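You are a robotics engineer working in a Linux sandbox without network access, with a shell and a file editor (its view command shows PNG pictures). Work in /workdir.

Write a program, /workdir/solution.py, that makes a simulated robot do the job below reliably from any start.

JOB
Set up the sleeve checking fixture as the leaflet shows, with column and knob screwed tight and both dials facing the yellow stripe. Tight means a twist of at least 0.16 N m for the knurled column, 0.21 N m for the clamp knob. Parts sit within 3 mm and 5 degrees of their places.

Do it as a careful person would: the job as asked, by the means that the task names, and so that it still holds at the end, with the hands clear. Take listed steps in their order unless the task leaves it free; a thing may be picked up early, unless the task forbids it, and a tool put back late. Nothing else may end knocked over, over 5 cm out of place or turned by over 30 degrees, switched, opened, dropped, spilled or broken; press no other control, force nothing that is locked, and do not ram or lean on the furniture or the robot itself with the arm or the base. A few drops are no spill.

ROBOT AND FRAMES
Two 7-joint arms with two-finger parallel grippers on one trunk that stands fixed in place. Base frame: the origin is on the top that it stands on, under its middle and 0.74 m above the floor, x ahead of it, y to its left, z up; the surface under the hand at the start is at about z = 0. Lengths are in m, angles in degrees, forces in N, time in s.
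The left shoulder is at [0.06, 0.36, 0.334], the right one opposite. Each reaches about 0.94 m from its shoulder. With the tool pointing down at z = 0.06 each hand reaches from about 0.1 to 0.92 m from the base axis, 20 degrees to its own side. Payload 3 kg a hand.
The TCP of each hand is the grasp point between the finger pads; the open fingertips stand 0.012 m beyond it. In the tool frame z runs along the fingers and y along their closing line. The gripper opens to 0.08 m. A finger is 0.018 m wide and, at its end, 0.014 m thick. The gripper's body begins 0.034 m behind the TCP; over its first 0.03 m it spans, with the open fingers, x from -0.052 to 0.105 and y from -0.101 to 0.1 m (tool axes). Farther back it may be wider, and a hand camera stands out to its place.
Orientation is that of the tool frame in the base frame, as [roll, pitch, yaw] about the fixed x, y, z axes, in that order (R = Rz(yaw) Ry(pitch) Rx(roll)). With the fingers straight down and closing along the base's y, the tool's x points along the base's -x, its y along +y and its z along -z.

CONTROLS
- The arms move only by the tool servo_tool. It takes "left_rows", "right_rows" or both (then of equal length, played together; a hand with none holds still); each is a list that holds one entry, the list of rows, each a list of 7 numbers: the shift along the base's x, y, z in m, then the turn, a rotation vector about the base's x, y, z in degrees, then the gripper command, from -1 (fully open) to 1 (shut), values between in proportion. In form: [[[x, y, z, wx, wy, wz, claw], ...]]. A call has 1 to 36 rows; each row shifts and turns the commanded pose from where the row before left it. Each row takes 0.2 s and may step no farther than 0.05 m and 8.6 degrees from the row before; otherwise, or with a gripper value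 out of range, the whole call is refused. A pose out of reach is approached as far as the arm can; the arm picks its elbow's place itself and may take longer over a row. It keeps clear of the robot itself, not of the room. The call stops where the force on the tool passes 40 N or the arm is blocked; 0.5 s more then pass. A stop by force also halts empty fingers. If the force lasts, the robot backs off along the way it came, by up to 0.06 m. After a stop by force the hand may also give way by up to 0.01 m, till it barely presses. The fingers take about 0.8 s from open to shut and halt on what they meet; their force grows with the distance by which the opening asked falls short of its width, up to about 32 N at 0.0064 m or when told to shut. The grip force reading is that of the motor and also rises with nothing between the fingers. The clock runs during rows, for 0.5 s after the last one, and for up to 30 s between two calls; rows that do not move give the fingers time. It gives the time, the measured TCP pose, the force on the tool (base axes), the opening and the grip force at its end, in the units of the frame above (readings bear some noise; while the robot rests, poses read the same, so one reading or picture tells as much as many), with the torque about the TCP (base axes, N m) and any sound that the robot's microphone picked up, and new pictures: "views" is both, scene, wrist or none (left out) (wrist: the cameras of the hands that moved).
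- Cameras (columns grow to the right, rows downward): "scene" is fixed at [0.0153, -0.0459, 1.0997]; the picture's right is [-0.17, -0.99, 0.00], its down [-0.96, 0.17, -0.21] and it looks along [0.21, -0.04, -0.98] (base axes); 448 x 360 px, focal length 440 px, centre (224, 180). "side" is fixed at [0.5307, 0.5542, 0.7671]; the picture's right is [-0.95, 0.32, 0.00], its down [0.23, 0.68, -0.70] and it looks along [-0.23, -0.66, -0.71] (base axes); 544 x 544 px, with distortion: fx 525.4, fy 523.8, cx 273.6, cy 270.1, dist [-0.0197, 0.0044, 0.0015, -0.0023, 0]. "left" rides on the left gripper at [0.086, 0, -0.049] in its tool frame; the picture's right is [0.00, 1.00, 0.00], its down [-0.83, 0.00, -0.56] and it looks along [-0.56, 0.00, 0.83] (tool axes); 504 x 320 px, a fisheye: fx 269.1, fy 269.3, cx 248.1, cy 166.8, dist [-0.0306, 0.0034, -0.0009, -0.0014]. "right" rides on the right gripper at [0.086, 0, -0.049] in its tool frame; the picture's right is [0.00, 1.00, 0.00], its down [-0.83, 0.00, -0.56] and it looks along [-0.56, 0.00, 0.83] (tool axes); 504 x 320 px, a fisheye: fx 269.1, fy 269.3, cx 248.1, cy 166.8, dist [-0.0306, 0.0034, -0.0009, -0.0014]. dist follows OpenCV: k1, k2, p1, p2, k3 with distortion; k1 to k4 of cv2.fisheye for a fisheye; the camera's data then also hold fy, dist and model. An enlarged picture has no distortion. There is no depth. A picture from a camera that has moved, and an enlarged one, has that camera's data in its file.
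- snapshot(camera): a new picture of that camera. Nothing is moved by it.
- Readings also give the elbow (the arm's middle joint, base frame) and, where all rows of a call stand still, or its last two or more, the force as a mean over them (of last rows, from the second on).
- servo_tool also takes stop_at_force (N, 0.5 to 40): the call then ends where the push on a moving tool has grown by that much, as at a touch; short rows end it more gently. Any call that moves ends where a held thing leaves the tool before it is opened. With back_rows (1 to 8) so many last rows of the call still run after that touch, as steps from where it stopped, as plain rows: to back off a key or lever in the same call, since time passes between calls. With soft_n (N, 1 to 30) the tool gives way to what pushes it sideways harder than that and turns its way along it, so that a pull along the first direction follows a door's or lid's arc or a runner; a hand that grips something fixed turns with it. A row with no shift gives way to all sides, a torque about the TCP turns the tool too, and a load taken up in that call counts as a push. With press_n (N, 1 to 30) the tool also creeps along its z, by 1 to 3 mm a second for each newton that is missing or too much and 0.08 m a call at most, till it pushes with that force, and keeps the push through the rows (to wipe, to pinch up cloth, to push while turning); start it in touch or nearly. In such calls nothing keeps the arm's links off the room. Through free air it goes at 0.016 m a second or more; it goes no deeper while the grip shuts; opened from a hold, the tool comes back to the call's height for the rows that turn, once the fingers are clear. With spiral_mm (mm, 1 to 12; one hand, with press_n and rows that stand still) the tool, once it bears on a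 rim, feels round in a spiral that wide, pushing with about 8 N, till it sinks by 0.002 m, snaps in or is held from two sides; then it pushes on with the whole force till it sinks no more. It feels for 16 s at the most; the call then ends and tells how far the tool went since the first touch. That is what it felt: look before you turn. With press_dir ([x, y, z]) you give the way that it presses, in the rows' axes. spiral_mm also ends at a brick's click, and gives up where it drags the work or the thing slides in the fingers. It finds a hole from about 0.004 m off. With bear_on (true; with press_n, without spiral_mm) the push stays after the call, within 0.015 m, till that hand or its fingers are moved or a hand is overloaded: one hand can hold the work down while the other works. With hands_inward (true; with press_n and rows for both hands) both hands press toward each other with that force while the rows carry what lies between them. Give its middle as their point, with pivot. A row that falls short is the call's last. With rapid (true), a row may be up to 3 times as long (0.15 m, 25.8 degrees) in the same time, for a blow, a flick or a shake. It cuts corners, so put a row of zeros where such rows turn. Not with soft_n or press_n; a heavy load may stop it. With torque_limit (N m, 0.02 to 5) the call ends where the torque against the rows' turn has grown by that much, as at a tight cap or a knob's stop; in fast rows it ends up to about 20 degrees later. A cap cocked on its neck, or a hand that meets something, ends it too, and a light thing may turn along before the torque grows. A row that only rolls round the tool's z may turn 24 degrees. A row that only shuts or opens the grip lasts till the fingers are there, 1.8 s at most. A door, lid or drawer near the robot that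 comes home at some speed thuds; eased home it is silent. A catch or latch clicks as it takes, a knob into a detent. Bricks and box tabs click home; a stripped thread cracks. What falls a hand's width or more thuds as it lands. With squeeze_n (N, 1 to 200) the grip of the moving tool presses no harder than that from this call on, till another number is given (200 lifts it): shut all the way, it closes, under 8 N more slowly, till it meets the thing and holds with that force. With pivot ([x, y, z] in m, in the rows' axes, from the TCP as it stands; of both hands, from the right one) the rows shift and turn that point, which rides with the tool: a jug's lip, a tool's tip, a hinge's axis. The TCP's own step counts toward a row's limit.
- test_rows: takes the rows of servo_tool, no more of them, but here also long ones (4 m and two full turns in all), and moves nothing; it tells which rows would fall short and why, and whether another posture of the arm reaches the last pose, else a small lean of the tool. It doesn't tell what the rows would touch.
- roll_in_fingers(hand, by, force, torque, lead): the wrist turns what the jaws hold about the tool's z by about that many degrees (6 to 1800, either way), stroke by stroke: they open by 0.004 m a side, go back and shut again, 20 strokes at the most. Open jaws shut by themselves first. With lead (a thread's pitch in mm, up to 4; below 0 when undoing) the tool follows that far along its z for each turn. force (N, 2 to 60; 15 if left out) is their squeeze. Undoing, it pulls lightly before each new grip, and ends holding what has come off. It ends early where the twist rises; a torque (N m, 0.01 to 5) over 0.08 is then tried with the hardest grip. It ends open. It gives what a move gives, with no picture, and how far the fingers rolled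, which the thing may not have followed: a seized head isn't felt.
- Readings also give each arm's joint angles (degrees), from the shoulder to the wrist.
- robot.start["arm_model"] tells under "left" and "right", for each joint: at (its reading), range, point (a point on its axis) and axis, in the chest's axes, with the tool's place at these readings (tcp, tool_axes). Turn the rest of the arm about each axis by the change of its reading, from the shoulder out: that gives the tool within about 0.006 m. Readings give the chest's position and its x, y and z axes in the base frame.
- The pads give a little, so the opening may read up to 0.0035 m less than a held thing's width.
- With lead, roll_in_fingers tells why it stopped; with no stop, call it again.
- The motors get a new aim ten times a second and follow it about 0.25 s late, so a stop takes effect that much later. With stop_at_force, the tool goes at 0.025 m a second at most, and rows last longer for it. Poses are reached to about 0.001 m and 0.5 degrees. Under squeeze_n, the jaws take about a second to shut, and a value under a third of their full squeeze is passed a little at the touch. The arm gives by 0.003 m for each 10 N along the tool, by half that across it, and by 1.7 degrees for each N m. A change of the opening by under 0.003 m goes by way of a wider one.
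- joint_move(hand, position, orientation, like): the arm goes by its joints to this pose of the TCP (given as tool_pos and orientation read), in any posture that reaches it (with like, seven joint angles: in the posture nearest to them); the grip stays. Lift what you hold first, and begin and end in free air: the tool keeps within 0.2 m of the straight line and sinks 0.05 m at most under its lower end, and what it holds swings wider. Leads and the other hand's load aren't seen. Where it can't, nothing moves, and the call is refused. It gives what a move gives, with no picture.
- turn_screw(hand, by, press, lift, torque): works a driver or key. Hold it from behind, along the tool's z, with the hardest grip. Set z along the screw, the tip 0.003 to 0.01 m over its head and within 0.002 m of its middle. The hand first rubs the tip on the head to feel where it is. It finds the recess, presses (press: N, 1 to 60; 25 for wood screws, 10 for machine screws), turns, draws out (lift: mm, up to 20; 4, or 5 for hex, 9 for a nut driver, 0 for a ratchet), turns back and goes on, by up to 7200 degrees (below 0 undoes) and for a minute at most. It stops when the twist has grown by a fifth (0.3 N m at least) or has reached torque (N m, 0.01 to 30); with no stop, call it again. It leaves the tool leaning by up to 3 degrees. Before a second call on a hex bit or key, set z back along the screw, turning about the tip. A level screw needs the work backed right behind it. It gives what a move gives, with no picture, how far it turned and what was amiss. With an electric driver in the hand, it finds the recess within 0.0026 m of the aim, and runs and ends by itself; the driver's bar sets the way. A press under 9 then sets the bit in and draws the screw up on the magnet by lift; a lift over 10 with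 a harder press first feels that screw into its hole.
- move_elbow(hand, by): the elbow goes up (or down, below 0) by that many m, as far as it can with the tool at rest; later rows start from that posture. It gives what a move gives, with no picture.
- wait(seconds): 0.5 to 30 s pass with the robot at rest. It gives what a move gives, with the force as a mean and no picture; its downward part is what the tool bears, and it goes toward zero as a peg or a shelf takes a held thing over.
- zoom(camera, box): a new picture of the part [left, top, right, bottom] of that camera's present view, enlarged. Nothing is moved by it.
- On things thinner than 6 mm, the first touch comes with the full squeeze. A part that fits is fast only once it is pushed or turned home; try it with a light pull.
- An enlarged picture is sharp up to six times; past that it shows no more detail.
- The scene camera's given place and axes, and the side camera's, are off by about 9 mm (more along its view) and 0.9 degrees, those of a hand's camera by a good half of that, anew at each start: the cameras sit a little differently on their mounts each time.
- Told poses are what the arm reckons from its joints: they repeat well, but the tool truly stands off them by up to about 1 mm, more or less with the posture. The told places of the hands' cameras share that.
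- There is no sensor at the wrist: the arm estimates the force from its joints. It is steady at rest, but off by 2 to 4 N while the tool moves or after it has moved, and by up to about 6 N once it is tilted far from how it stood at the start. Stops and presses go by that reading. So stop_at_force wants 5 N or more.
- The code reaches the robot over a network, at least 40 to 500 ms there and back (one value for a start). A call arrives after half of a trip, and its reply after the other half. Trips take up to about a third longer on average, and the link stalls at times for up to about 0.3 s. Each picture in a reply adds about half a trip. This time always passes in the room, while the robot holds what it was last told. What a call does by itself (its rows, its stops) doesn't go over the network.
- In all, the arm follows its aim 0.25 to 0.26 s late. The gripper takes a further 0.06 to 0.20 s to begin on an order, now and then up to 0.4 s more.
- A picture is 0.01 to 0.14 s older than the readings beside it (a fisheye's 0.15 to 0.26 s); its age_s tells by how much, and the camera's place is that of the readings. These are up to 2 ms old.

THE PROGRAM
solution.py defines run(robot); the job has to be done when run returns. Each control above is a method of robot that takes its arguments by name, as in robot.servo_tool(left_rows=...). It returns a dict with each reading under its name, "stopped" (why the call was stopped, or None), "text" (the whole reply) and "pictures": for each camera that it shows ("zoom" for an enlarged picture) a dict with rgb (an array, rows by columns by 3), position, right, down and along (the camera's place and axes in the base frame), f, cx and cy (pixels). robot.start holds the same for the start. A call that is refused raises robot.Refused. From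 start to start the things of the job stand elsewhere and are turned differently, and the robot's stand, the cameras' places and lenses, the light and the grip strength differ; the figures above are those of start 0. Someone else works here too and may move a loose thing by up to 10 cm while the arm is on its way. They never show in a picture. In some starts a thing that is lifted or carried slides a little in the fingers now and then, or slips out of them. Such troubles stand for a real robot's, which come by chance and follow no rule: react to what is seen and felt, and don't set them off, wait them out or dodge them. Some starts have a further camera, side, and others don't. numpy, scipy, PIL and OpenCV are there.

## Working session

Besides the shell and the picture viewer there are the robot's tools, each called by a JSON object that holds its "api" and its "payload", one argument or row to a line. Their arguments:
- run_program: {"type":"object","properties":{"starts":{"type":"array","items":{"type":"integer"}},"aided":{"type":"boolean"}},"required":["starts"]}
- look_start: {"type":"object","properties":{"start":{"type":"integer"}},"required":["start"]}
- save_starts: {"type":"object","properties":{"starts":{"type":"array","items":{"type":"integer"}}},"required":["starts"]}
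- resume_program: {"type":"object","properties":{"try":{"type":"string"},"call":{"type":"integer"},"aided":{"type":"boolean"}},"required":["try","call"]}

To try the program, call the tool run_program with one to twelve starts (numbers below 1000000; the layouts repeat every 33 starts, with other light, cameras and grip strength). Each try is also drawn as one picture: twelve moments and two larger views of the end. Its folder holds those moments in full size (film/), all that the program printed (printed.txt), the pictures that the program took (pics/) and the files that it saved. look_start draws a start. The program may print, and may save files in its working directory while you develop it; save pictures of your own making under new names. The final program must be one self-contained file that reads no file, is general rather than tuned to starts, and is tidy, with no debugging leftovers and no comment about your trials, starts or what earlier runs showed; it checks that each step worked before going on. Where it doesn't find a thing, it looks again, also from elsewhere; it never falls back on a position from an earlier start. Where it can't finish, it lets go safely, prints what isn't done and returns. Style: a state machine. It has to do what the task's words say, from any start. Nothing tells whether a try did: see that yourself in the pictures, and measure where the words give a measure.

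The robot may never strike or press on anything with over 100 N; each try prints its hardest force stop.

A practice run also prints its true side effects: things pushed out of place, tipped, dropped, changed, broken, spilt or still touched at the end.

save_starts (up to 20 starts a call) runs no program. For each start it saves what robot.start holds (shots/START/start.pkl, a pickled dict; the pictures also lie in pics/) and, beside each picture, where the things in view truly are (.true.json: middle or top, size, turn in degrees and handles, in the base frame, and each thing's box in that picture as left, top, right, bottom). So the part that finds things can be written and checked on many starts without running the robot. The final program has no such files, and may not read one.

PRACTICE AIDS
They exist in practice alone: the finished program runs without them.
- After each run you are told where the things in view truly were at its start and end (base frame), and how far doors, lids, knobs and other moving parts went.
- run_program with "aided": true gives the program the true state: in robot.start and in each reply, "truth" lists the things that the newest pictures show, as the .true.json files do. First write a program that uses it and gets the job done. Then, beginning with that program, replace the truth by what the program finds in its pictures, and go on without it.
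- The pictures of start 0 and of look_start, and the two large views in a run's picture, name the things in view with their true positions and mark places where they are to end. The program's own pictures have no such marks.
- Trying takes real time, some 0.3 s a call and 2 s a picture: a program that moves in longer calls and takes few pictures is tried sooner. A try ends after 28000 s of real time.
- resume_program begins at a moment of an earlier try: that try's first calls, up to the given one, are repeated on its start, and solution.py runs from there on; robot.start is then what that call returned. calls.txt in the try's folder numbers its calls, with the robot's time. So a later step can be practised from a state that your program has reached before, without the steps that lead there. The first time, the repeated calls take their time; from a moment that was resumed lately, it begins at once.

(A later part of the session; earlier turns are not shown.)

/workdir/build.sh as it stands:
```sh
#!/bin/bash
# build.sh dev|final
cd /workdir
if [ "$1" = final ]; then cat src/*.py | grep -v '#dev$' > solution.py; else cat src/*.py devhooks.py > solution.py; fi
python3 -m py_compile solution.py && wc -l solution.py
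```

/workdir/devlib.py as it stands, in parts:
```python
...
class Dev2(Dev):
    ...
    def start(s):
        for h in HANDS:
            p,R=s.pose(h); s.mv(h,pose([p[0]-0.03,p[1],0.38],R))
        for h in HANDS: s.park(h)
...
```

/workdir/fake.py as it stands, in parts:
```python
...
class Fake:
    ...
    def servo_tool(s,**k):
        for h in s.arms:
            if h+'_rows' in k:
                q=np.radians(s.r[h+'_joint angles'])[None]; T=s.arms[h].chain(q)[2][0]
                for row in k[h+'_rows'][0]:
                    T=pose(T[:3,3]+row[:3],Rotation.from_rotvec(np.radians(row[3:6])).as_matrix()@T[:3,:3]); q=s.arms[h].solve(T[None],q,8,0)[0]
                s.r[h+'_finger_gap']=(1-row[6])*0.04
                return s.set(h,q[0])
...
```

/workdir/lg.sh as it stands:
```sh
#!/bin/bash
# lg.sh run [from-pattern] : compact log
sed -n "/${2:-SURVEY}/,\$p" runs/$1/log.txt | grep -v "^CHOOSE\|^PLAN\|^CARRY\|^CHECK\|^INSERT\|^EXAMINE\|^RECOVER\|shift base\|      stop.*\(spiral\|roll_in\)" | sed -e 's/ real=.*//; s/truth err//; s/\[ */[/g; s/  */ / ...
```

```bash
cd /workdir; cp -r src bak/src_0640; ./build.sh final; cp solution.py bak/solution_final_0640.py; cat src/c_arm.py; cat devhooks.py; cat devonly.py
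```

```text
2711 solution.py

# ---------------------------------------------------------------- arm kinematics

EASY_POSTURE = np.radians([0, -10, 0, 120, 0, 50, -30])
JOINT_MARGIN = np.radians(5)
FULL_OPENING = 80 * MM
TOOL_DOWN = np.diag([-1.0, 1.0, -1.0])
CAMERA_ON_TOOL = MM * np.array([86, 0, -49])
PALM = [box((-23, 23), (-93, 93), (-100, -34)), box((-23, 23), (-101, 101), (-100, -41)),
        box((-32, 32), (-70, 70), (-100, -42)), box((-54, -30), (-18, 18), (-84, -47)),
        box((30, 96), (-8, 8), (-95, -62)),
        box((-15, 15), (-9.5, 17), (-38, -8.5)).moved(pose(CAMERA_ON_TOOL, axes((-0.56, 0, 0.83), Y)))]
WRIST_BALLS = MM * np.array([(0, 0, -135, 55), (0, 0, -200, 58), (0, 0, -245, 52)])
HAND_BALLS = MM * np.array([(0, 0, -5, 22), (0, 42, -8, 26), (0, -42, -8, 26), (0, 0, -68, 50), (0, 66, -66, 46),
                            (0, -66, -66, 46), (52, 0, -76, 24), (96, 0, -70, 26)])


def fingers(opening):
    inner = opening / 2 / MM
    return [box((-half, half), side * np.array([inner + near, inner + far]), zs) for side in (-1, 1)
            for half, near, far, zs in ((9, 0, 14.5, (-6, 12)), (10.5, 2, 20, (-20, -6)), (10.5, 2, 26, (-36, -20)))]


class Arm:
    """Forward and inverse kinematics, for many postures at once."""

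    def __init__(self, model, chest):
        self.at = np.radians(model["at"])
        self.low, self.high = np.radians(model["range"]).T
        self.points = np.array(model["point"]) + chest
        self.axes = unit(model["axis"])
        tool_axes = np.array(model["tool_axes"])
        self.tool = pose(np.array(model["tcp"]) + chest, axes(tool_axes[2], tool_axes[0]))
        self.cross = np.array([np.cross(np.eye(3), a) for a in self.axes])

    def chain(self, q):
        """Joint points, joint axes and tool pose of postures q (n by 7)."""
        n = len(q)
        R, p = np.tile(np.eye(3), (n, 1, 1)), np.zeros((n, 3))
        points, directions = np.empty((n, 7, 3)), np.empty((n, 7, 3))
        for j in range(7):
            points[:, j] = R @ self.points[j] + p
            directions[:, j] = R @ self.axes[j]
            a, K = (q[:, j] - self.at[j])[:, None, None], self.cross[j]
            R = R @ (np.eye(3) + np.sin(a) * K + (1 - np.cos(a)) * (K @ K))
            p = points[:, j] - R @ self.points[j]
        T = np.tile(np.eye(4), (n, 1, 1))
        T[:, :3, :3] = R @ self.tool[:3, :3]
        T[:, :3, 3] = R @ self.tool[:3, 3] + p
        return points, directions, T

    def solve(self, goals, q, rounds=40, ease=0.15):
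        """Postures near q that reach the goal poses, and which of them do."""
        q = np.array(q, float)
        low, high = self.low + JOINT_MARGIN, self.high - JOINT_MARGIN
        for k in range(rounds + 1):
            points, directions, T = self.chain(q)
            spin = rotation_vector(goals[:, :3, :3] @ T[:, :3, :3].transpose(0, 2, 1))
            error = np.hstack([goals[:, :3, 3] - T[:, :3, 3], 0.25 * spin])
            if k == rounds:
                return q, np.linalg.norm(error, axis=1) < 1 * MM
            J = np.concatenate([np.cross(directions, T[:, None, :3, 3] - points), 0.25 * directions], axis=2)
            free = np.where((q <= low) | (q >= high), 0.05, 1.0) if k % 4 else np.ones_like(q)
            drift = -free * self.strain_slope(q) * (ease if k < rounds - 6 else 0)
            rest = error - np.einsum("nji,nj->ni", J, drift)
            A = np.einsum("nji,nj,njk->nik", J, free, J) + 2e-4 * np.eye(6)
            step = drift + free * np.einsum("nji,ni->nj", J, np.linalg.solve(A, rest[..., None])[..., 0])
            step *= np.minimum(1, 0.4 / (np.abs(step).max(axis=1, keepdims=True) + 1e-9))
            q = np.clip(q + step, low, high)

    def strain(self, q):
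        """How awkward postures are: elbow off to the side, joints near their ends, forearm folded onto its side."""
        near = np.maximum(0, 1 - np.minimum(q - self.low, self.high - q) / 0.5)
        folded = np.maximum(0, q[:, 3] - 2.7) * np.sin(q[:, 4]) ** 2
        return 0.5 * q[:, 2] ** 2 + 0.35 * q[:, 4] ** 2 + 2 * (near ** 2).sum(axis=1) + 25 * folded

    def strain_slope(self, q):
        slope = 8 * (np.maximum(0, 1 - (self.high - q) / 0.5) - np.maximum(0, 1 - (q - self.low) / 0.5))
        return np.clip(slope + q * [0, 0, 1, 0, 0.5, 0, 0], -2, 2)

    def seeds(self, goals):
        """Starting postures for each goal: facing it, the last joint either way round."""
        away = goals[:, :2, 3] - self.points[0, :2]
        q = np.tile(EASY_POSTURE, (len(goals), 1))
        q[:, 0] = np.clip(np.arctan2(away[:, 1], away[:, 0]) * self.axes[0, 2], -2.5, 2.5)
        result = []
        for roll, wrist in ((-2.6, 0), (-0.8, 0), (1.0, 0), (-1.8, 1.3), (0.3, 1.3), (-1.8, -1.3), (0.3, -1.3)):
            q[:, 6], q[:, 4] = roll, wrist
            result.append(q.copy())
        for roll, wrist in ((-2.0, 2.2), (1.0, 2.2), (-2.5, -2.2), (0.3, -2.2)):
            q[:, 1], q[:, 3], q[:, 4], q[:, 5], q[:, 6] = 0.3, 2.8, wrist, 0.0, roll
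            result.append(q.copy())
        return np.stack(result, axis=1)

    def postures(self, goals):
        """For each goal pose, several postures and their strain (infinite where it is missed)."""
        seeds = self.seeds(goals)
        n, k = seeds.shape[:2]
        q, reached = self.solve(np.repeat(goals, k, axis=0), seeds.reshape(-1, 7))
        return q.reshape(n, k, 7), np.where(reached, self.strain(q), np.inf).reshape(n, k)

    def roughly_in_reach(self, tools):
        """How far the wrist is inside the shell round the shoulder that it can reach."""
        spans = np.linalg.norm(tools[:, :3, 3] - 0.21 * tools[:, :3, 2] - self.points[1], axis=1)
        return np.minimum(spans - 0.32, 0.74 - spans)

    def roll_left(self, q):
        """How many degrees the last joint can still turn the tool forward about its z."""
        forward = self.axes[6] @ self.tool[:3, 2] > 0
        return np.degrees(self.high[6] - q[6] if forward else q[6] - self.low[6])

    def balls(self, q, carried=np.zeros((0, 4))):
        """Centres and radii of balls that cover the arm from the elbow on, and those that the tool carries."""
        points, directions, T = self.chain(q)
        elbow, wrist, bulge = points[:, 3], points[:, 4], 0.07 * directions[:, 5]
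        links = [points[:, 2], elbow, (2 * elbow + wrist) / 3, (elbow + 2 * wrist) / 3, wrist, wrist + bulge,
                 wrist - bulge]
        on_tool = np.vstack([WRIST_BALLS, carried])
        return (np.concatenate([np.stack(links, axis=1), apply_all(T, on_tool[:, :3])], axis=1),
                np.r_[0.1, 0.11, 0.1, 0.1, 0.065, 0.06, 0.06, on_tool[:, 3]])

    def links(self, q):
        points, directions, T = (value[0] for value in self.chain(q[None]))
        return [rod(points[1] - 0.085 * directions[1], points[1] + 0.085 * directions[1], 0.07),
                rod(points[1], points[2], 0.085), rod(points[2], points[3], 0.1), rod(points[3], points[4], 0.085),
                rod(points[4] - 0.06 * directions[5], points[4] + 0.06 * directions[5], 0.06),
                rod(apply(T, -0.14 * Z), apply(T, -0.23 * Z), 0.055)]

    def stand(self):
        """The foot and the column on it."""
        x, y, z = self.points[0] / MM
        return [cylinder(76, (0, 140), (x, y)), box((x - 160, x - 20), (y - 96, y + 96), (0, 110)),
                cylinder(68, (140, z + 60), (x, y))]
import builtins,pickle,time
_LOG=open('log.txt','w')
def log(*a): builtins.print(*a,file=_LOG,flush=True)
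PICLOG=[]; _T0=time.time(); _TR={}
NAMES={'rest button':'button','centring spigot':'spigot','guide pillar':'pillar','master sleeve':'sleeve','gauge bridge':'bridge','thick washer':'washer','stem bush':'bush','dial gauge':'dial','knurled column':'column','clamp knob':'knob'}
def CLOCK(job): return f"t={job.cell.hands[0].readings.get('time_s',0):.0f} real={time.time()-_T0:.0f} cpu={time.process_time():.0f}"
def TRUTH(thing):
    m=[(distance(t['centre'],thing.middle),t) for t in _TR.get('t',[]) if NAMES.get(t['name'])==thing.kind]
    if not m: return ''
    t=min(m,key=lambda v:v[0])[1]
    return f"| truth err {((thing.middle-t['centre'])*1e3).round(1)} tilt {t['tilt']} yaw {t['yaw']}"
_cp=Cell.picture
def _picture(s,hand,target,radius):
    p=_cp(s,hand,target,radius)
    PICLOG.append(dict(hand=hand.name,target=target,readings={k:v for k,v in hand.readings.items() if k.startswith(('left_','right_'))},fix=hand.calibration.mount_fix.copy(),offset=hand.calibration.offset.copy(),
        things=[(t.kind,t.pose.copy(),t.fitted,t is hand.held) for t in s.things],hold=hand.hold,outline=s.outline,truth=_TR.get('t')))
    p.n=len(PICLOG)-1
    pickle.dump(PICLOG,open('piclog.pkl','wb')); return p
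Cell.picture=_picture
_run=run
def run(robot):
    z=robot.zoom
    class R:
        def __getattr__(s,n): return getattr(robot,n)
        def zoom(s,**k):
            r=z(**k)
            if r.get('truth'): _TR['t']=r['truth'] if isinstance(r['truth'],list) else r['truth'].get('things',[])
            return r
    try: _run(R())
    except Exception:
        import traceback; log(traceback.format_exc()); raise
    log('END',round(time.time()-_T0))
_call=Hand.call
_TRACE=open('trace.txt','w')
def _c(s,control,**a):
    rows=a.get(s.name+'_rows')
    d={k:v for k,v in a.items() if not k.endswith('_rows') and k not in('like','hand')}
    if rows: d['sum']=(np.sum(rows[0],axis=0)[:6]*[1e3,1e3,1e3,1,1,1]).round(1).tolist(); d['n']=len(rows[0]); d['claw']=round(rows[0][-1][6],2)
    if 'position' in d: d['position']=np.round(d['position'],3).tolist(); d['orientation']=np.round(d['orientation']).tolist()
    try: r=_call(s,control,**a)
    except Exception as e:
        builtins.print(s.name,control,d,'EXC',e,file=_TRACE,flush=True); log('      exc',s.name,control,str(e)[:150]); raise
    builtins.print(r['time_s'],s.name,control,d,'->',np.round(s.reading('tool_pos'),4).tolist(),s.reading('orientation'),'F',s.reading('wrist_force'),s.reading('wrist_torque'),'gap',s.opening,'q',s.reading('joint angles'),r['stopped'] or '',file=_TRACE,flush=True)
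    if r['stopped'] and a.get('stop_at_force',99)>9: log('      stop',r['time_s'],control,d,r['stopped'][:200])
    return r
Hand.call=_c
def EXTRA(r): return {k:v for k,v in r.items() if not k.startswith(('left_','right_','chest','time_s','text','stopped','pictures','truth'))}
_sv=Job.survey
def _survey(s):
    r=_sv(s); pickle.dump(([(t.kind,t.pose) for t in s.cell.things],s.cell.outline),open('things.pkl','wb')); return r
Job.survey=_survey
ONLY='knob'
_choose=Job.choose
def _ch(s):
    for seat in s.cell.seats:
        if seat.kind==ONLY: break
        seat.filled_by=s.base
    return _choose(s)
Job.choose=_ch
_carry0=Job.carry
def _carry(s):
    if s.thing.kind!=ONLY: return _carry0(s)
    log('held fine'); return State.DONE
Job.carry=_carry
```

```bash
cd /workdir; ./lg.sh 037_start32 | head -60; grep -n "" runs/037_start32/trace.txt | awk -F'[: ]' '$2>600 && $2<680' | cut -c1-420
```

```text
SURVEY None t=0
sightings [4, 1, 1, 1, 4, 1, 1, 1]
calibrated 0.34 [-1.8, -7.1, -3.0, 1.8, 2.3, -1.0, 0.6, 0.2, 0.1, -0.8, -6.6, -0.1, 2.8, 2.4, 0.5, -0.6, -0.2, 0.0] [[0.1, -0.0, -0.0], [0.4, 0.4, 0.3], [0.0, -0.0, -0.4]
large [('base', [0.3398, -0.0303, 0.0]), ('parts board', [0.3452, -0.3249, -0.0]), ('pin block', [0.3263, 0.2388, -0.0]), ('leaflet', [0.6026, -0.0523, 0.0])]
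 candidate spigot 0.8 [0.36 0.373 0.018] | [0.1 -1.4 1.1] tilt 0 yaw 168.0
 examine spigot 0.75 [0.36 0.373 0.018] -> [0.3603 0.3731 0.0174] tilt 0 [35, 36] [35, 36] False | [0.3 -0.9 0.4] tilt 0 yaw 168.0
 candidate column 0.79 [0.211 0.023 0.045] | [0.3 -0.5 -0.2] tilt 0 yaw 106.0
 examine column 0.71 [0.211 0.023 0.045] -> [0.2114 0.0224 0.0446] tilt 0 [37, 38] [37, 38] False | [0.4 -0.6 -0.4] tilt 0 yaw 106.0
 candidate bush 0.77 [0.456 0.173 0.01 ] | [-0.3 -0.7 -0.1] tilt 0 yaw 6.0
 examine bush 0.75 [0.456 0.173 0.01 ] -> [0.456 0.174 0.0101] tilt 0 [39, 40] [39, 40] False | [0. 0. 0.1] tilt 0 yaw 6.0
 candidate bridge 0.73 [0.378 -0.497 0.006] | [-0.2 -0.1 0.4] tilt 0 yaw -18.0
 examine bridge 0.83 [0.378 -0.497 0.006] -> [0.3777 -0.4972 0.0061] tilt 0 [41, 42] [41, 42] False | [-0.3 -0.2 0.1] tilt 0 yaw -18.0
 candidate bush 0.71 [0.434 -0.014 0.009] | [0.8 -1.1 -1.5] tilt 0 yaw 98.0
 examine bush 0.74 [0.434 -0.014 0.009] -> [0.4333 -0.0138 0.0101] tilt 0 [43, 44] [43, 44] False | [0.3 -0.8 0.1] tilt 0 yaw 98.0
 candidate button 0.7 [0.2 0.15 0.012] | [-0.5 -1.6 0.5] tilt 0 yaw 104.0
 examine button 0.79 [0.2 0.15 0.012] -> [0.2 0.1515 0.0124] tilt 0 [45, 46] [45, 46] False | [0. -0.5 0.4] tilt 0 yaw 104.0
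 candidate knob 0.67 [0.172 -0.359 0.011] | [-1. -0. 0.5] tilt 0 yaw 38.0
 examine knob 0.81 [0.172 -0.359 0.011] -> [0.1722 -0.3596 0.0101] tilt 0 [47, 48] [47, 48] False | [-0.8 -0.6 0.1] tilt 0 yaw 38.0
 candidate dial 0.64 [0.276 -0.242 0.026] | [0.6 -0.2 1. ] tilt 90 yaw 115.0
 examine dial 0.63 [0.276 -0.242 0.026] -> [0.2755 -0.2422 0.0246] tilt 91 [49, 50] [49, 50] False | [0.5 -0.2 -0.4] tilt 90 yaw 115.0
 candidate button 0.63 [0.167 -0.018 0.011] | [0.9 -0.8 -0.7] tilt 0 yaw 131.0
 examine button 0.81 [0.167 -0.018 0.011] -> [0.1665 -0.0171 0.0126] tilt 0 [51, 52] [51, 52] False | [0.5 -0.1 0.6] tilt 0 yaw 131.0
 candidate sleeve 0.62 [0.418 -0.163 0.019] | [3.1 0.9 0.8] tilt 7 yaw -38.0
 examine sleeve 0.67 [0.418 -0.163 0.019] -> [0.4149 -0.1648 0.0179] tilt 7 [53, 54] [53, 54] False | [-0.1 -0.8 -0.1] tilt 7 yaw -38.0
 candidate washer 0.52 [0.462 -0.317 0.013] | [-0.4 -0.3 0.6] tilt 0 yaw -7.0
 examine washer 0.64 [0.462 -0.317 0.013] -> [0.4622 -0.3176 0.0124] tilt 1 [55, 56] [55, 56] False | [0.2 -0.6 0.4] tilt 0 yaw -7.0
 candidate pillar 0.49 [0.331 0.294 0.052] | [0.5 3.6 1.9] tilt 0 yaw -90.0
 examine pillar 0.67 [0.331 0.294 0.052] -> [0.3317 0.2897 0.0503] tilt 0 [57, 58] [57, 58] False | [0.7 -0.3 0.3] tilt 0 yaw -90.0
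 candidate button 0.44 [0.201 0.293 0.01 ] | [-6.6 -2.3 2.7] tilt 90 yaw -89.0
 examine button 0.74 [0.201 0.293 0.01 ] -> [0.2085 0.2949 0.0069] tilt 90 [59, 60] [59, 60] False | [0.5 -0.1 -0.1] tilt 90 yaw -89.0
 candidate dial 0.41 [0.04 0.437 0.032] | [-234.7 679. 7.3] tilt 90 yaw 115.0
 examine dial 0.18 [0.04 0.437 0.032] -> [0.0413 0.4183 0.0106] tilt 106 [61, 62] [61, 62] True | [-233.7 660.3 -14.4] tilt 90 yaw 115.0
 candidate dial 0.46 [0.433 -0.192 0.043] | [157.7 50. 18.5] tilt 90 yaw 115.0
 examine dial 0.34 [0.433 -0.192 0.043] -> [0.4019 -0.1595 0.0334] tilt 102 [64, 65, 66, 67] [64, 65] True | [126.9 82.5 8.4] tilt 90 yaw 115.0
 examine knob 0.82 [0.172 -0.36 0.01 ] -> [0.1723 -0.3596 0.0102] tilt 0 [92, 93] [92, 93] False | [-0.7 -0.6 0.2] tilt 0 yaw 38.0
DRAG knob t=642
 drag right tilt 56 3.2 [0.1769 -0.3585 0.0332] [0.03 0. 0. ]
 !! DRAG the right hand was held up: None
 examine knob 0.81 [0.172 -0.36 0.01 ] -> [0.1723 -0.3597 0.0103] tilt 0 [94, 95] [94, 95] False | [-0.7 -0.7 0.3] tilt 0 yaw 38.0
 examine dial 0.63 [0.276 -0.242 0.025] -> [0.2753 -0.2424 0.0244] tilt 91 [96, 97] [96, 97] False | [0.3 -0.4 -0.6] tilt 90 yaw 115.0
TAKE dial t=701
 plan left tilt -105 cost 13.6 open 8.0 to_seat False pad [65.8 0. -10.1] leave [0.5453 0.4397 0.0163]
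 shift dial [-0.2 -0.3 0.5] 0.59 98
 closed 43.3 [0. 1. 0.4]
 hold dial [0.7 0.1 -1.7] [-0. -0.5 0.3] 0.66 99 43.3 tilt 89.4 | [-0.6 -1.8 0.1] tilt 89 yaw -15.0
SET_DOWN dial t=731
 examine knob 0.82 [0.172 -0.36 0.01 ] -> [0.1723 -0.3595 0.0101] tilt 0 [100, 101] [100, 101] False | [-0.7 -0.5 0.1] tilt 0 yaw 38.0
DRAG knob t=761
 drag right tilt 56 3.1 [0.1768 -0.3583 0.0332] [0.028 0.028 0. ]
 !! DRAG the right hand was held up: None
 examine knob 0.82 [0.172 -0.36 0.01 ] -> [0.1724 -0.3594 0.0102] tilt 0 [102, 103] [102, 103] False | [-0.6 -0.4 0.2] tilt 0 yaw 38.0
 !! PLAN there is no way to grip the knob
 examine knob 0.82 [0.172 -0.36 0.01 ] -> [0.1721 -0.3596 0.0099] tilt 0 [104, 105] [104, 105] False | [-0.9 -0.6 -0.1] tilt 0 yaw 38.0
DRAG knob t=824
 drag right tilt 56 3.2 [0.1767 -0.3584 0.0332] [0.028 0.028 0. ]
 !! DRAG the right hand was held up: None
SEARCH knob t=850
 candidate dial 0.56 [0.179 -0.445 0.011] | [-1.3 -3.7 -4.6] tilt 72 yaw -78.0
 examine dial 0.63 [0.179 -0.445 0.011] -> [0.1795 -0.4414 0.0146] tilt 71 [109, 110] [109, 110] False | [-0.5 -0.4 -1.4] tilt 72 yaw -78.0
 examine knob 0.81 [0.172 -0.36 0.01 ] -> [0.1722 -0.3596 0.0104] tilt 0 [180, 181] [180, 181] False | [-0.8 -0.6 0.4] tilt 0 yaw 38.0
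231:600.8 left wait {'seconds': 0.5} -> [0.5003, 0.5404, 0.2844] [-180.0, -22.4, 29.9] F [-2.2, 0.4, 1.5] [-0.26, -0.28, -0.1] gap 0.08 q [-14.2, -16.7, -8.8, 152.1, -13.4, 22.6, -161.8] 
232:606.3 left joint_move {'position': [0.219, 0.494, 0.296], 'orientation': [-180.0, -36.0, -150.0]} -> [0.2183, 0.494, 0.2958] [-179.8, -36.1, -149.9] F [-0.1, 1.9, 0.6] [-0.05, 0.14, 0.12] gap 0.08 q [-40.2, -35.4, 3.5, 156.0, -2.4, 95.2, -7.3] 
233:607.6 left wait {'seconds': 0.5} -> [0.2184, 0.4941, 0.2957] [-179.8, -36.2, -150.0] F [0.0, 2.0, 0.6] [-0.05, 0.14, 0.16] gap 0.08 q [-40.2, -35.3, 3.5, 156.0, -2.5, 95.2, -7.4] 
234:610.5 left joint_move {'position': [0.529, 0.46, 0.284], 'orientation': [-180.0, -22.0, -150.0]} -> [0.5294, 0.4597, 0.2849] [179.7, -22.5, -150.1] F [-0.8, 0.9, 0.4] [-0.16, -0.01, 0.09] gap 0.08 q [-18.3, 4.1, 4.1, 118.0, 5.5, 79.7, 13.7] 
235:611.8 left wait {'seconds': 0.5} -> [0.5291, 0.4599, 0.2848] [179.8, -22.4, -150.0] F [-0.7, 1.1, 0.8] [-0.19, -0.03, 0.15] gap 0.08 q [-18.4, 4.1, 4.2, 118.1, 5.6, 79.5, 13.7] 
236:616.7 left joint_move {'position': [0.1, 0.579, 0.375], 'orientation': [179.0, -35.0, -97.0]} -> [0.1009, 0.5796, 0.3751] [179.3, -34.5, -97.0] F [-0.6, 0.7, 0.2] [-0.19, 0.13, 0.09] gap 0.08 q [-85.4, -36.8, 4.3, 144.8, 2.1, 106.4, -0.1] 
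237:618.4 left joint_move {'position': [0.049, 0.476, 0.375], 'orientation': [-180.0, -36.0, -90.0]} -> [0.0497, 0.4761, 0.3757] [-180.0, -36.1, -89.8] F [0.3, 2.0, 0.4] [-0.29, 0.28, -0.09] gap 0.08 q [-97.3, -58.3, 3.7, 156.8, -0.5, 117.3, -6.2] 
238:619.7 left wait {'seconds': 0.5} -> [0.0498, 0.4763, 0.3755] [179.9, -36.2, -89.8] F [0.4, 1.9, 0.4] [-0.31, 0.27, -0.1] gap 0.08 q [-97.2, -58.2, 3.8, 156.8, -0.5, 117.3, -6.2] 
239:623.1 left joint_move {'position': [-0.044, 0.534, 0.461], 'orientation': [-180.0, -36.0, -92.0]} -> [-0.0445, 0.5343, 0.4615] [-179.3, -35.5, -92.4] F [0.4, 2.0, 0.0] [-0.26, 0.23, 0.02] gap 0.08 q [-97.5, -42.5, -6.9, 136.1, -13.8, 120.7, -16.8] 
240:625.1 left joint_move {'position': [0.146, 0.573, 0.434], 'orientation': [-173.0, -28.0, -143.0]} -> [0.1467, 0.5732, 0.4331] [-173.1, -28.4, -142.9] F [-0.1, 2.3, 0.8] [-0.37, 0.08, 0.17] gap 0.08 q [-62.1, -40.1, -0.2, 138.3, -5.7, 110.6, -24.0] 
241:628.8 left joint_move {'position': [0.531, 0.353, 0.412], 'orientation': [-173.0, -16.0, 124.0]} -> [0.5314, 0.353, 0.4123] [-172.9, -15.8, 124.0] F [-0.6, 1.1, 0.4] [-0.12, -0.01, 0.16] gap 0.08 q [4.1, -6.1, 0.1, 111.7, -7.7, 89.9, -49.7] 
242:630.8 left joint_move {'position': [0.542, 0.025, 0.364], 'orientation': [-176.0, -12.0, 77.0]} -> [0.541, 0.0256, 0.3634] [-175.6, -11.9, 77.0] F [-1.8, 1.1, 0.4] [-0.12, -0.24, 0.15] gap 0.08 q [38.2, 10.9, -0.5, 98.5, -8.9, 79.8, -62.6] 
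243:633.5 left joint_move {'position': [0.31, -0.281, 0.294], 'orientation': [-180.0, -10.0, 30.0]} -> [0.3101, -0.2808, 0.2942] [-180.0, -10.1, 30.0] F [-2.7, 0.5, 0.6] [-0.24, -0.24, -0.01] gap 0.08 q [70.8, 27.9, 0.4, 84.9, -10.8, 69.6, -74.7] 
244:634.8 left wait {'seconds': 0.5} -> [0.31, -0.2808, 0.2942] [-180.0, -10.1, 30.0] F [-2.7, 0.6, 0.6] [-0.25, -0.25, -0.01] gap 0.08 q [70.8, 27.9, 0.4, 84.9, -10.8, 69.6, -74.7] 
245:638.2 left joint_move {'position': [0.235, -0.192, 0.299], 'orientation': [178.0, -2.0, 69.0]} -> [0.2359, -0.1916, 0.2995] [177.8, -1.8, 69.0] F [-0.2, -0.6, 1.0] [0.05, -0.05, -0.02] gap 0.08 q [73.2, 7.1, -0.1, 114.5, -3.3, 58.5, -36.3] 
246:640.6 left joint_move {'position': [0.173, -0.15, 0.258], 'orientation': [180.0, 1.0, 90.0]} -> [0.173, -0.1502, 0.2582] [179.9, 0.9, 90.1] F [-0.7, 0.9, 1.3] [-0.22, -0.04, 0.1] gap 0.08 q [75.3, 0.5, 2.2, 129.8, 0.1, 48.9, -12.4] 
247:641.9 left wait {'seconds': 0.5} -> [0.173, -0.1502, 0.2583] [179.9, 0.9, 90.1] F [-0.5, 0.9, 1.2] [-0.22, -0.03, 0.09] gap 0.08 q [75.3, 0.5, 2.2, 129.8, 0.1, 48.8, -12.4] 
248:653.9 left joint_move {'position': [0.455, 0.166, 0.373], 'orientation': [180.0, 0.0, 148.0]} -> [0.4554, 0.1663, 0.373] [179.7, 0.3, 147.7] F [-1.8, 1.6, -0.1] [-0.29, -0.21, -0.02] gap 0.08 q [24.6, -20.5, 1.4, 134.3, 0.3, 65.9, -6.5] 
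249:656.3 left joint_move {'position': [0.359, 0.499, 0.45], 'orientation': [-180.0, 0.0, -155.0]} -> [0.359, 0.4992, 0.4502] [-179.8, -0.1, -155.0] F [-1.0, 1.4, 0.6] [-0.18, -0.21, 0.02] gap 0.08 q [-24.8, -41.9, -0.1, 139.2, 0.1, 82.7, 0.1] 
250:658.4 right joint_move {'position': [0.213, -0.349, 0.15], 'orientation': [-180.0, -56.0, -165.0]} -> [0.2122, -0.3482, 0.1498] [-179.7, -56.0, -165.1] F [0.5, -1.2, -1.9] [0.07, 0.36, -0.02] gap 0.08 q [9.4, -6.8, 0.5, 163.3, -4.5, 79.4, -2.0] 
251:660.0 right servo_tool {'sum': [0.0, 0.0, 0.0, 0.0, 0.0, 0.0], 'n': 1, 'claw': 1.0} -> [0.2127, -0.3487, 0.1495] [-179.8, -55.8, -165.2] F [0.1, -0.1, -1.8] [0.05, 0.37, 0.09] gap 0.0 q [9.3, -6.8, 0.4, 163.3, -4.5, 79.3, -2.1] 
252:664.3 right servo_tool {'stop_at_force': 14, 'sum': [0.1, -0.5, -86.2, 0.1, 0.2, 0.0], 'n': 3, 'claw': 1.0} -> [0.2131, -0.3495, 0.0637] [179.7, -56.3, -164.8] F [2.0, 1.0, -1.0] [0.02, 0.36, 0.14] gap 0.0 q [8.9, 12.8, 0.1, 160.8, -5.5, 62.7, -0.9] 
253:666.8 right servo_tool {'stop_at_force': 14, 'sum': [-36.3, -9.3, -25.6, -0.1, -0.3, 0.0], 'n': 2, 'claw': 1.0} -> [0.1798, -0.3577, 0.0408] [-179.8, -56.0, -165.2] F [1.2, -0.1, -0.1] [0.16, 0.26, -0.06] gap 0.0 q [8.6, 16.0, -0.5, 165.3, -6.9, 54.7, 0.1] 
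254:668.8 right servo_tool {'sum': [0.0, 0.0, 108.8, 0.0, 0.0, 0.0], 'n': 6, 'claw': 1.0} -> [0.1799, -0.3581, 0.149] [-179.9, -55.8, -165.1] F [0.8, -0.6, -1.0] [0.1, 0.36, -0.09] gap 0.0 q [8.8, -12.1, 0.1, 169.3, -5.1, 78.5, -2.4] 
255:671.6 right joint_move {'position': [0.359, -0.5, 0.45], 'orientation': [180.0, 0.0, 155.0]} -> [0.3591, -0.5003, 0.4507] [179.9, -0.1, 155.1] F [-2.1, -2.7, -2.3] [0.23, -0.24, -0.15] gap 0.0 q [-25.0, -41.7, -0.1, 139.0, 0.0, 82.7, -0.2] 
256:674.7 left joint_move {'position': [0.545, 0.171, 0.429], 'orientation': [177.0, -4.0, 118.0]} -> [0.545, 0.1722, 0.4288] [177.2, -3.7, 118.4] F [-1.0, 0.3, 0.9] [-0.13, -0.16, 0.01] gap 0.08 q [22.1, -7.0, 0.7, 112.1, -4.5, 76.0, -37.8] 
257:677.9 left joint_move {'position': [0.31, -0.281, 0.294], 'orientation': [-180.0, -10.0, 30.0]} -> [0.3102, -0.2806, 0.2938] [179.9, -10.1, 29.9] F [-0.2, 2.4, 0.4] [-0.45, -0.05, -0.03] gap 0.08 q [70.6, 27.8, 0.6, 85.1, -11.0, 69.4, -74.8] 
258:679.2 left wait {'seconds': 0.5} -> [0.3102, -0.2806, 0.2936] [179.9, -10.1, 29.9] F [-0.3, 2.5, 0.3] [-0.46, -0.07, -0.01] gap 0.08 q [70.6, 27.8, 0.6, 85.1, -11.0, 69.4, -74.8] 
```

```bash
cd /workdir; grep -n "664\.\|666\.\|660\.0" runs/037_start32/calls.txt | cut -c1-200; ls runs/037_start32 | head -20
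```

```text
345:345 660.0 s servo_tool
346:346 664.3 s servo_tool
347:347 666.8 s servo_tool
838:838 1664.0 s joint_move
calls.txt
film
film.png
log.txt
piclog.pkl
pics
printed.txt
solution.py
things.pkl
trace.txt
```

```bash
cd /workdir; cat > solution.py <<'E'
import numpy as np
def run(robot):
    def go(d,w=(0,0,0),n=1,**k):
        r=robot.servo_tool(right_rows=[[[*(np.array(d)/n/1e3),*(np.array(w)/n),1.0]]*n],**k)
        print(d,'->',r['right_tool_pos'],r['right_orientation'],r['right_wrist_force'],r['right_joint angles'],r['stopped'])
        return r
    def test(d,w=(0,0,0)):
        r=robot.test_rows(right_rows=[[[*(np.array(d)/1e3),*w,1.0]]])
        print('test',d,w,r['text'][:400])
    print(robot.start['right_tool_pos'])
    test((-36.3,-9.3,-25.6)); test((-46.3,-9.3,-25.6)); test((-36.3,-9.3,-33))
    r=go((-36.3,-9.3,-25.6),n=2,stop_at_force=14)
    print(r['text'][:900])
    for i in range(3):
        p=np.array(r['right_tool_pos'])*1e3
        r=go((np.array([176.9,-358.5,38.2])-p).round(1),stop_at_force=14)
    test((0,0,-8)); test((-5,0,0))
    r=go((0,0,-10),n=5,stop_at_force=6)
    r=go((30,0,0),n=8,stop_at_force=20)
    r=go((0,0,50),n=2)
E
```

```text
(no output)
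```

{"api": "resume_program", "payload": {
  "try": "037_start32",
  "call": 346,
  "aided": true
}}

```text
start 32: the program ran to its end; ended at 677 s after 12 calls; force stops 0; side effects: none; picture: runs/038_start32/film.png
truly, at the start (base frame, m): rest button middle [0.208, 0.295, 0.007], turned -89.0 degrees; rest button middle [0.2, 0.152, 0.012], turned 104.0 degrees; rest button middle [0.166, -0.017, 0.012], turned 131.0 degrees; centring spigot middle [0.36, 0.374, 0.017], turned 168.0 degrees; guide pillar middle [0.331, 0.29, 0.05], turned -90.0 degrees; master sleeve middle [0.415, -0.164, 0.018], turned -38.0 degrees; gauge bridge middle [0.378, -0.497, 0.006], turned -18.0 degrees; thick washer middle [0.462, -0.317, 0.012], turned -7.0 degrees; stem bush middle [0.456, 0.174, 0.01], turned 6.0 degrees; dial gauge middle [0.18, -0.441, 0.016], turned -78.0 degrees; stem bush middle [0.433, -0.013, 0.01], turned 98.0 degrees; dial gauge middle [0.275, -0.242, 0.025], turned 115.0 degrees; knurled column middle [0.211, 0.023, 0.045], turned 106.0 degrees; clamp knob middle [0.173, -0.359, 0.01], turned 38.0 degrees; fixture leaflet middle [0.603, -0.052, 0.133], turned -91.0 degrees; gauge parts board middle [0.345, -0.325, 0.024], turned -90.0 degrees
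truly, at the end (base frame, m): rest button middle [0.208, 0.295, 0.007], turned -89.0 degrees; rest button middle [0.2, 0.152, 0.012], turned 104.0 degrees; rest button middle [0.166, -0.017, 0.012], turned 131.0 degrees; centring spigot middle [0.36, 0.374, 0.017], turned 168.0 degrees; guide pillar middle [0.331, 0.29, 0.05], turned -90.0 degrees; master sleeve middle [0.415, -0.164, 0.018], turned -38.0 degrees; gauge bridge middle [0.378, -0.497, 0.006], turned -18.0 degrees; thick washer middle [0.462, -0.317, 0.012], turned -7.0 degrees; stem bush middle [0.456, 0.174, 0.01], turned 6.0 degrees; dial gauge middle [0.18, -0.441, 0.016], turned -78.0 degrees; stem bush middle [0.433, -0.013, 0.01], turned 98.0 degrees; dial gauge middle [0.275, -0.242, 0.025], turned 115.0 degrees; knurled column middle [0.211, 0.023, 0.045], turned 106.0 degrees; clamp knob middle [0.173, -0.359, 0.01], turned 38.0 degrees; gauge parts board middle [0.345, -0.325, 0.024], turned -90.0 degrees
rees about the base axes)
test (-46.3, -9.3, -25.6) (0, 0, 0) right hand would fall short: row 1 (row 1: the arm would meet the robot's body; short by 0.016 m and 0.0 degrees; no clear posture reaches the last pose from here)
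test (-36.3, -9.3, -33) (0, 0, 0) every row is in reach
(-36.3, -9.3, -25.6) -> [0.1795, -0.3585, 0.0405] [179.7, -56.3, -164.8] [1.6, -0.2, -0.4] [8.5, 16.2, -0.6, 165.1, -6.8, 55.0, -0.2] None
time_s: 667.8
left_tool_pos: [0.3591, 0.499, 0.4502]
left_orientation: [-179.9, -0.1, -155.1]
left_wrist_force: [-1.1, 0.9, 0.4]
left_wrist_torque: [-0.2, -0.07, 0.03]
left_finger_gap: 0.08
left_gripper_force: 0.0
left_joint angles: [-24.8, -41.8, -0.1, 139.1, 0.0, 82.8, 0.0]
left_elbow: [-0.0761, 0.298, 0.625]
right_tool_pos: [0.1795, -0.3585, 0.0405]
right_orientation: [179.7, -56.3, -164.8]
right_wrist_force: [1.6, -0.2, -0.4]
right_wrist_torque: [0.1, 0.33, -0.09]
right_finger_gap: 0.0
right_gripper_force: 17.6
right_joint angles: [8.5, 16.2, -0.6, 165.1, -6.8, 55.0, -0.2]
right_elbow: [0.226, -0.336, 0.6142]
right hand out of reach, approached as far as the arm can: row 2 (row 2: the arm would meet the robot's body; short by 0.004 m and 0.0 degrees)
right joints allow a turn about the tool's z of: [60.0, -10.0]
chest position: [0.0001, -0.0001, 0.3339]
chest axes: [[1.0, 0.0, 0.0], 
[-2.6  0.  -2.3] -> [0.1799, -0.3583, 0.0395] [179.7, -56.3, -164.8] [0.9, 1.6, -0.1] [8.5, 16.5, -0.6, 165.0, -6.8, 54.9, -0.2] None
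[-3.  -0.2 -1.3] -> [0.1799, -0.3582, 0.0395] [179.7, -56.3, -164.8] [1.1, 1.5, -0.5] [8.5, 16.5, -0.6, 165.0, -6.8, 54.8, -0.2] None
[-3.  -0.3 -1.3] -> [0.1799, -0.3582, 0.0395] [179.7, -56.3, -164.8] [1.2, 1.8, -0.9] [8.5, 16.5, -0.6, 165.0, -6.8, 54.8, -0.2] None
test (0, 0, -8) (0, 0, 0) every row is in reach
test (-5, 0, 0) (0, 0, 0) right hand would fall short: row 1 (row 1: the arm would meet the robot's body; short by 0.005 m and 0.0 degrees; no clear posture reaches the last pose from here)
(0, 0, -10) -> [0.1804, -0.358, 0.0333] [179.7, -56.3, -164.8] [0.3, 0.3, 1.4] [8.5, 18.2, -0.6, 164.4, -6.9, 53.7, 0.0] stopped in row 5 (right hand): the force on the tool changed by as much as was asked; the commanded pose now lies on the row's line, as far along as the tool got
(30, 0, 0) -> [0.2101, -0.3577, 0.0332] [179.7, -56.3, -164.8] [1.2, 1.1, -1.7] [8.3, 19.6, -0.9, 159.6, -7.1, 57.1, -0.7] None
(0, 0, 50) -> [0.2096, -0.3581, 0.0829] [179.7, -56.1, -164.8] [2.9, 0.6, -0.1] [8.2, 7.7, -0.6, 162.6, -6.5, 65.7, -1.6] None
```

```bash
cd /workdir; cat > solution.py <<'E'
import numpy as np
def run(robot):
    def go(d,w=(0,0,0),n=1,**k):
        r=robot.servo_tool(right_rows=[[[*(np.array(d)/n/1e3),*(np.array(w)/n),1.0]]*n],**k)
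        print(d,'->',r['right_tool_pos'],r['right_orientation'],r['right_wrist_force'],r['right_joint angles'],r['stopped'])
        return r
    r=go((-36.3,-9.3,-25.6),n=2,stop_at_force=14)
    r=go((0,0,-10),n=5,stop_at_force=6)
    r=go((0,0,0),n=3,press_n=6,press_dir=[0,0,-1])
    r=go((30,0,0),n=10,press_n=6,press_dir=[0,0,-1])
    r=go((0,0,50),n=2)
    robot.snapshot(camera='right')
E
```

```text
(no output)
```

{"api": "resume_program", "payload": {
  "try": "037_start32",
  "call": 346,
  "aided": true
}}

```text
start 32: the program ran to its end; ended at 675 s after 6 calls; force stops 0; side effects: none; picture: runs/039_start32/film.png
truly, at the start (base frame, m): rest button middle [0.208, 0.295, 0.007], turned -89.0 degrees; rest button middle [0.2, 0.152, 0.012], turned 104.0 degrees; rest button middle [0.166, -0.017, 0.012], turned 131.0 degrees; centring spigot middle [0.36, 0.374, 0.017], turned 168.0 degrees; guide pillar middle [0.331, 0.29, 0.05], turned -90.0 degrees; master sleeve middle [0.415, -0.164, 0.018], turned -38.0 degrees; gauge bridge middle [0.378, -0.497, 0.006], turned -18.0 degrees; thick washer middle [0.462, -0.317, 0.012], turned -7.0 degrees; stem bush middle [0.456, 0.174, 0.01], turned 6.0 degrees; dial gauge middle [0.18, -0.441, 0.016], turned -78.0 degrees; stem bush middle [0.433, -0.013, 0.01], turned 98.0 degrees; dial gauge middle [0.275, -0.242, 0.025], turned 115.0 degrees; knurled column middle [0.211, 0.023, 0.045], turned 106.0 degrees; clamp knob middle [0.173, -0.359, 0.01], turned 38.0 degrees; fixture leaflet middle [0.603, -0.052, 0.133], turned -91.0 degrees; gauge parts board middle [0.345, -0.325, 0.024], turned -90.0 degrees
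truly, at the end (base frame, m): rest button middle [0.208, 0.295, 0.007], turned -89.0 degrees; rest button middle [0.2, 0.152, 0.012], turned 104.0 degrees; rest button middle [0.166, -0.017, 0.012], turned 131.0 degrees; centring spigot middle [0.36, 0.374, 0.017], turned 168.0 degrees; guide pillar middle [0.331, 0.29, 0.05], turned -90.0 degrees; master sleeve middle [0.415, -0.164, 0.018], turned -38.0 degrees; gauge bridge middle [0.378, -0.497, 0.006], turned -18.0 degrees; thick washer middle [0.462, -0.317, 0.012], turned -7.0 degrees; stem bush middle [0.456, 0.174, 0.01], turned 6.0 degrees; dial gauge middle [0.18, -0.441, 0.016], turned -78.0 degrees; stem bush middle [0.433, -0.013, 0.01], turned 98.0 degrees; dial gauge middle [0.275, -0.242, 0.025], turned 115.0 degrees; knurled column middle [0.211, 0.023, 0.045], turned 106.0 degrees; clamp knob middle [0.201, -0.359, 0.01], turned 38.0 degrees; gauge parts board middle [0.345, -0.325, 0.024], turned -90.0 degrees
(-36.3, -9.3, -25.6) -> [0.1797, -0.3581, 0.0398] [179.7, -56.4, -164.8] [0.9, -0.2, -0.8] [8.5, 16.4, -0.5, 165.0, -6.8, 54.9, -0.2] None
(0, 0, -10) -> [0.1807, -0.3579, 0.0331] [179.7, -56.3, -164.8] [0.4, 1.8, 1.0] [8.5, 18.2, -0.6, 164.4, -6.9, 53.8, -0.1] stopped in row 5 (right hand): the force on the tool changed by as much as was asked; the commanded pose now lies on the row's line, as far along as the tool got
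(0, 0, 0) -> [0.1806, -0.3579, 0.033] [179.8, -56.5, -164.9] [-0.6, 1.5, 7.9] [8.6, 18.3, -0.6, 164.3, -6.9, 53.9, 0.0] None
(30, 0, 0) -> [0.2092, -0.3581, 0.0331] [179.7, -56.6, -164.9] [-1.0, 0.1, 8.3] [8.3, 19.8, -0.9, 159.6, -7.1, 57.2, -0.7] None
(0, 0, 50) -> [0.2103, -0.3583, 0.081] [179.7, -56.1, -164.8] [0.3, -0.6, -1.2] [8.2, 8.2, -0.7, 162.4, -6.6, 65.4, -1.6] None
```

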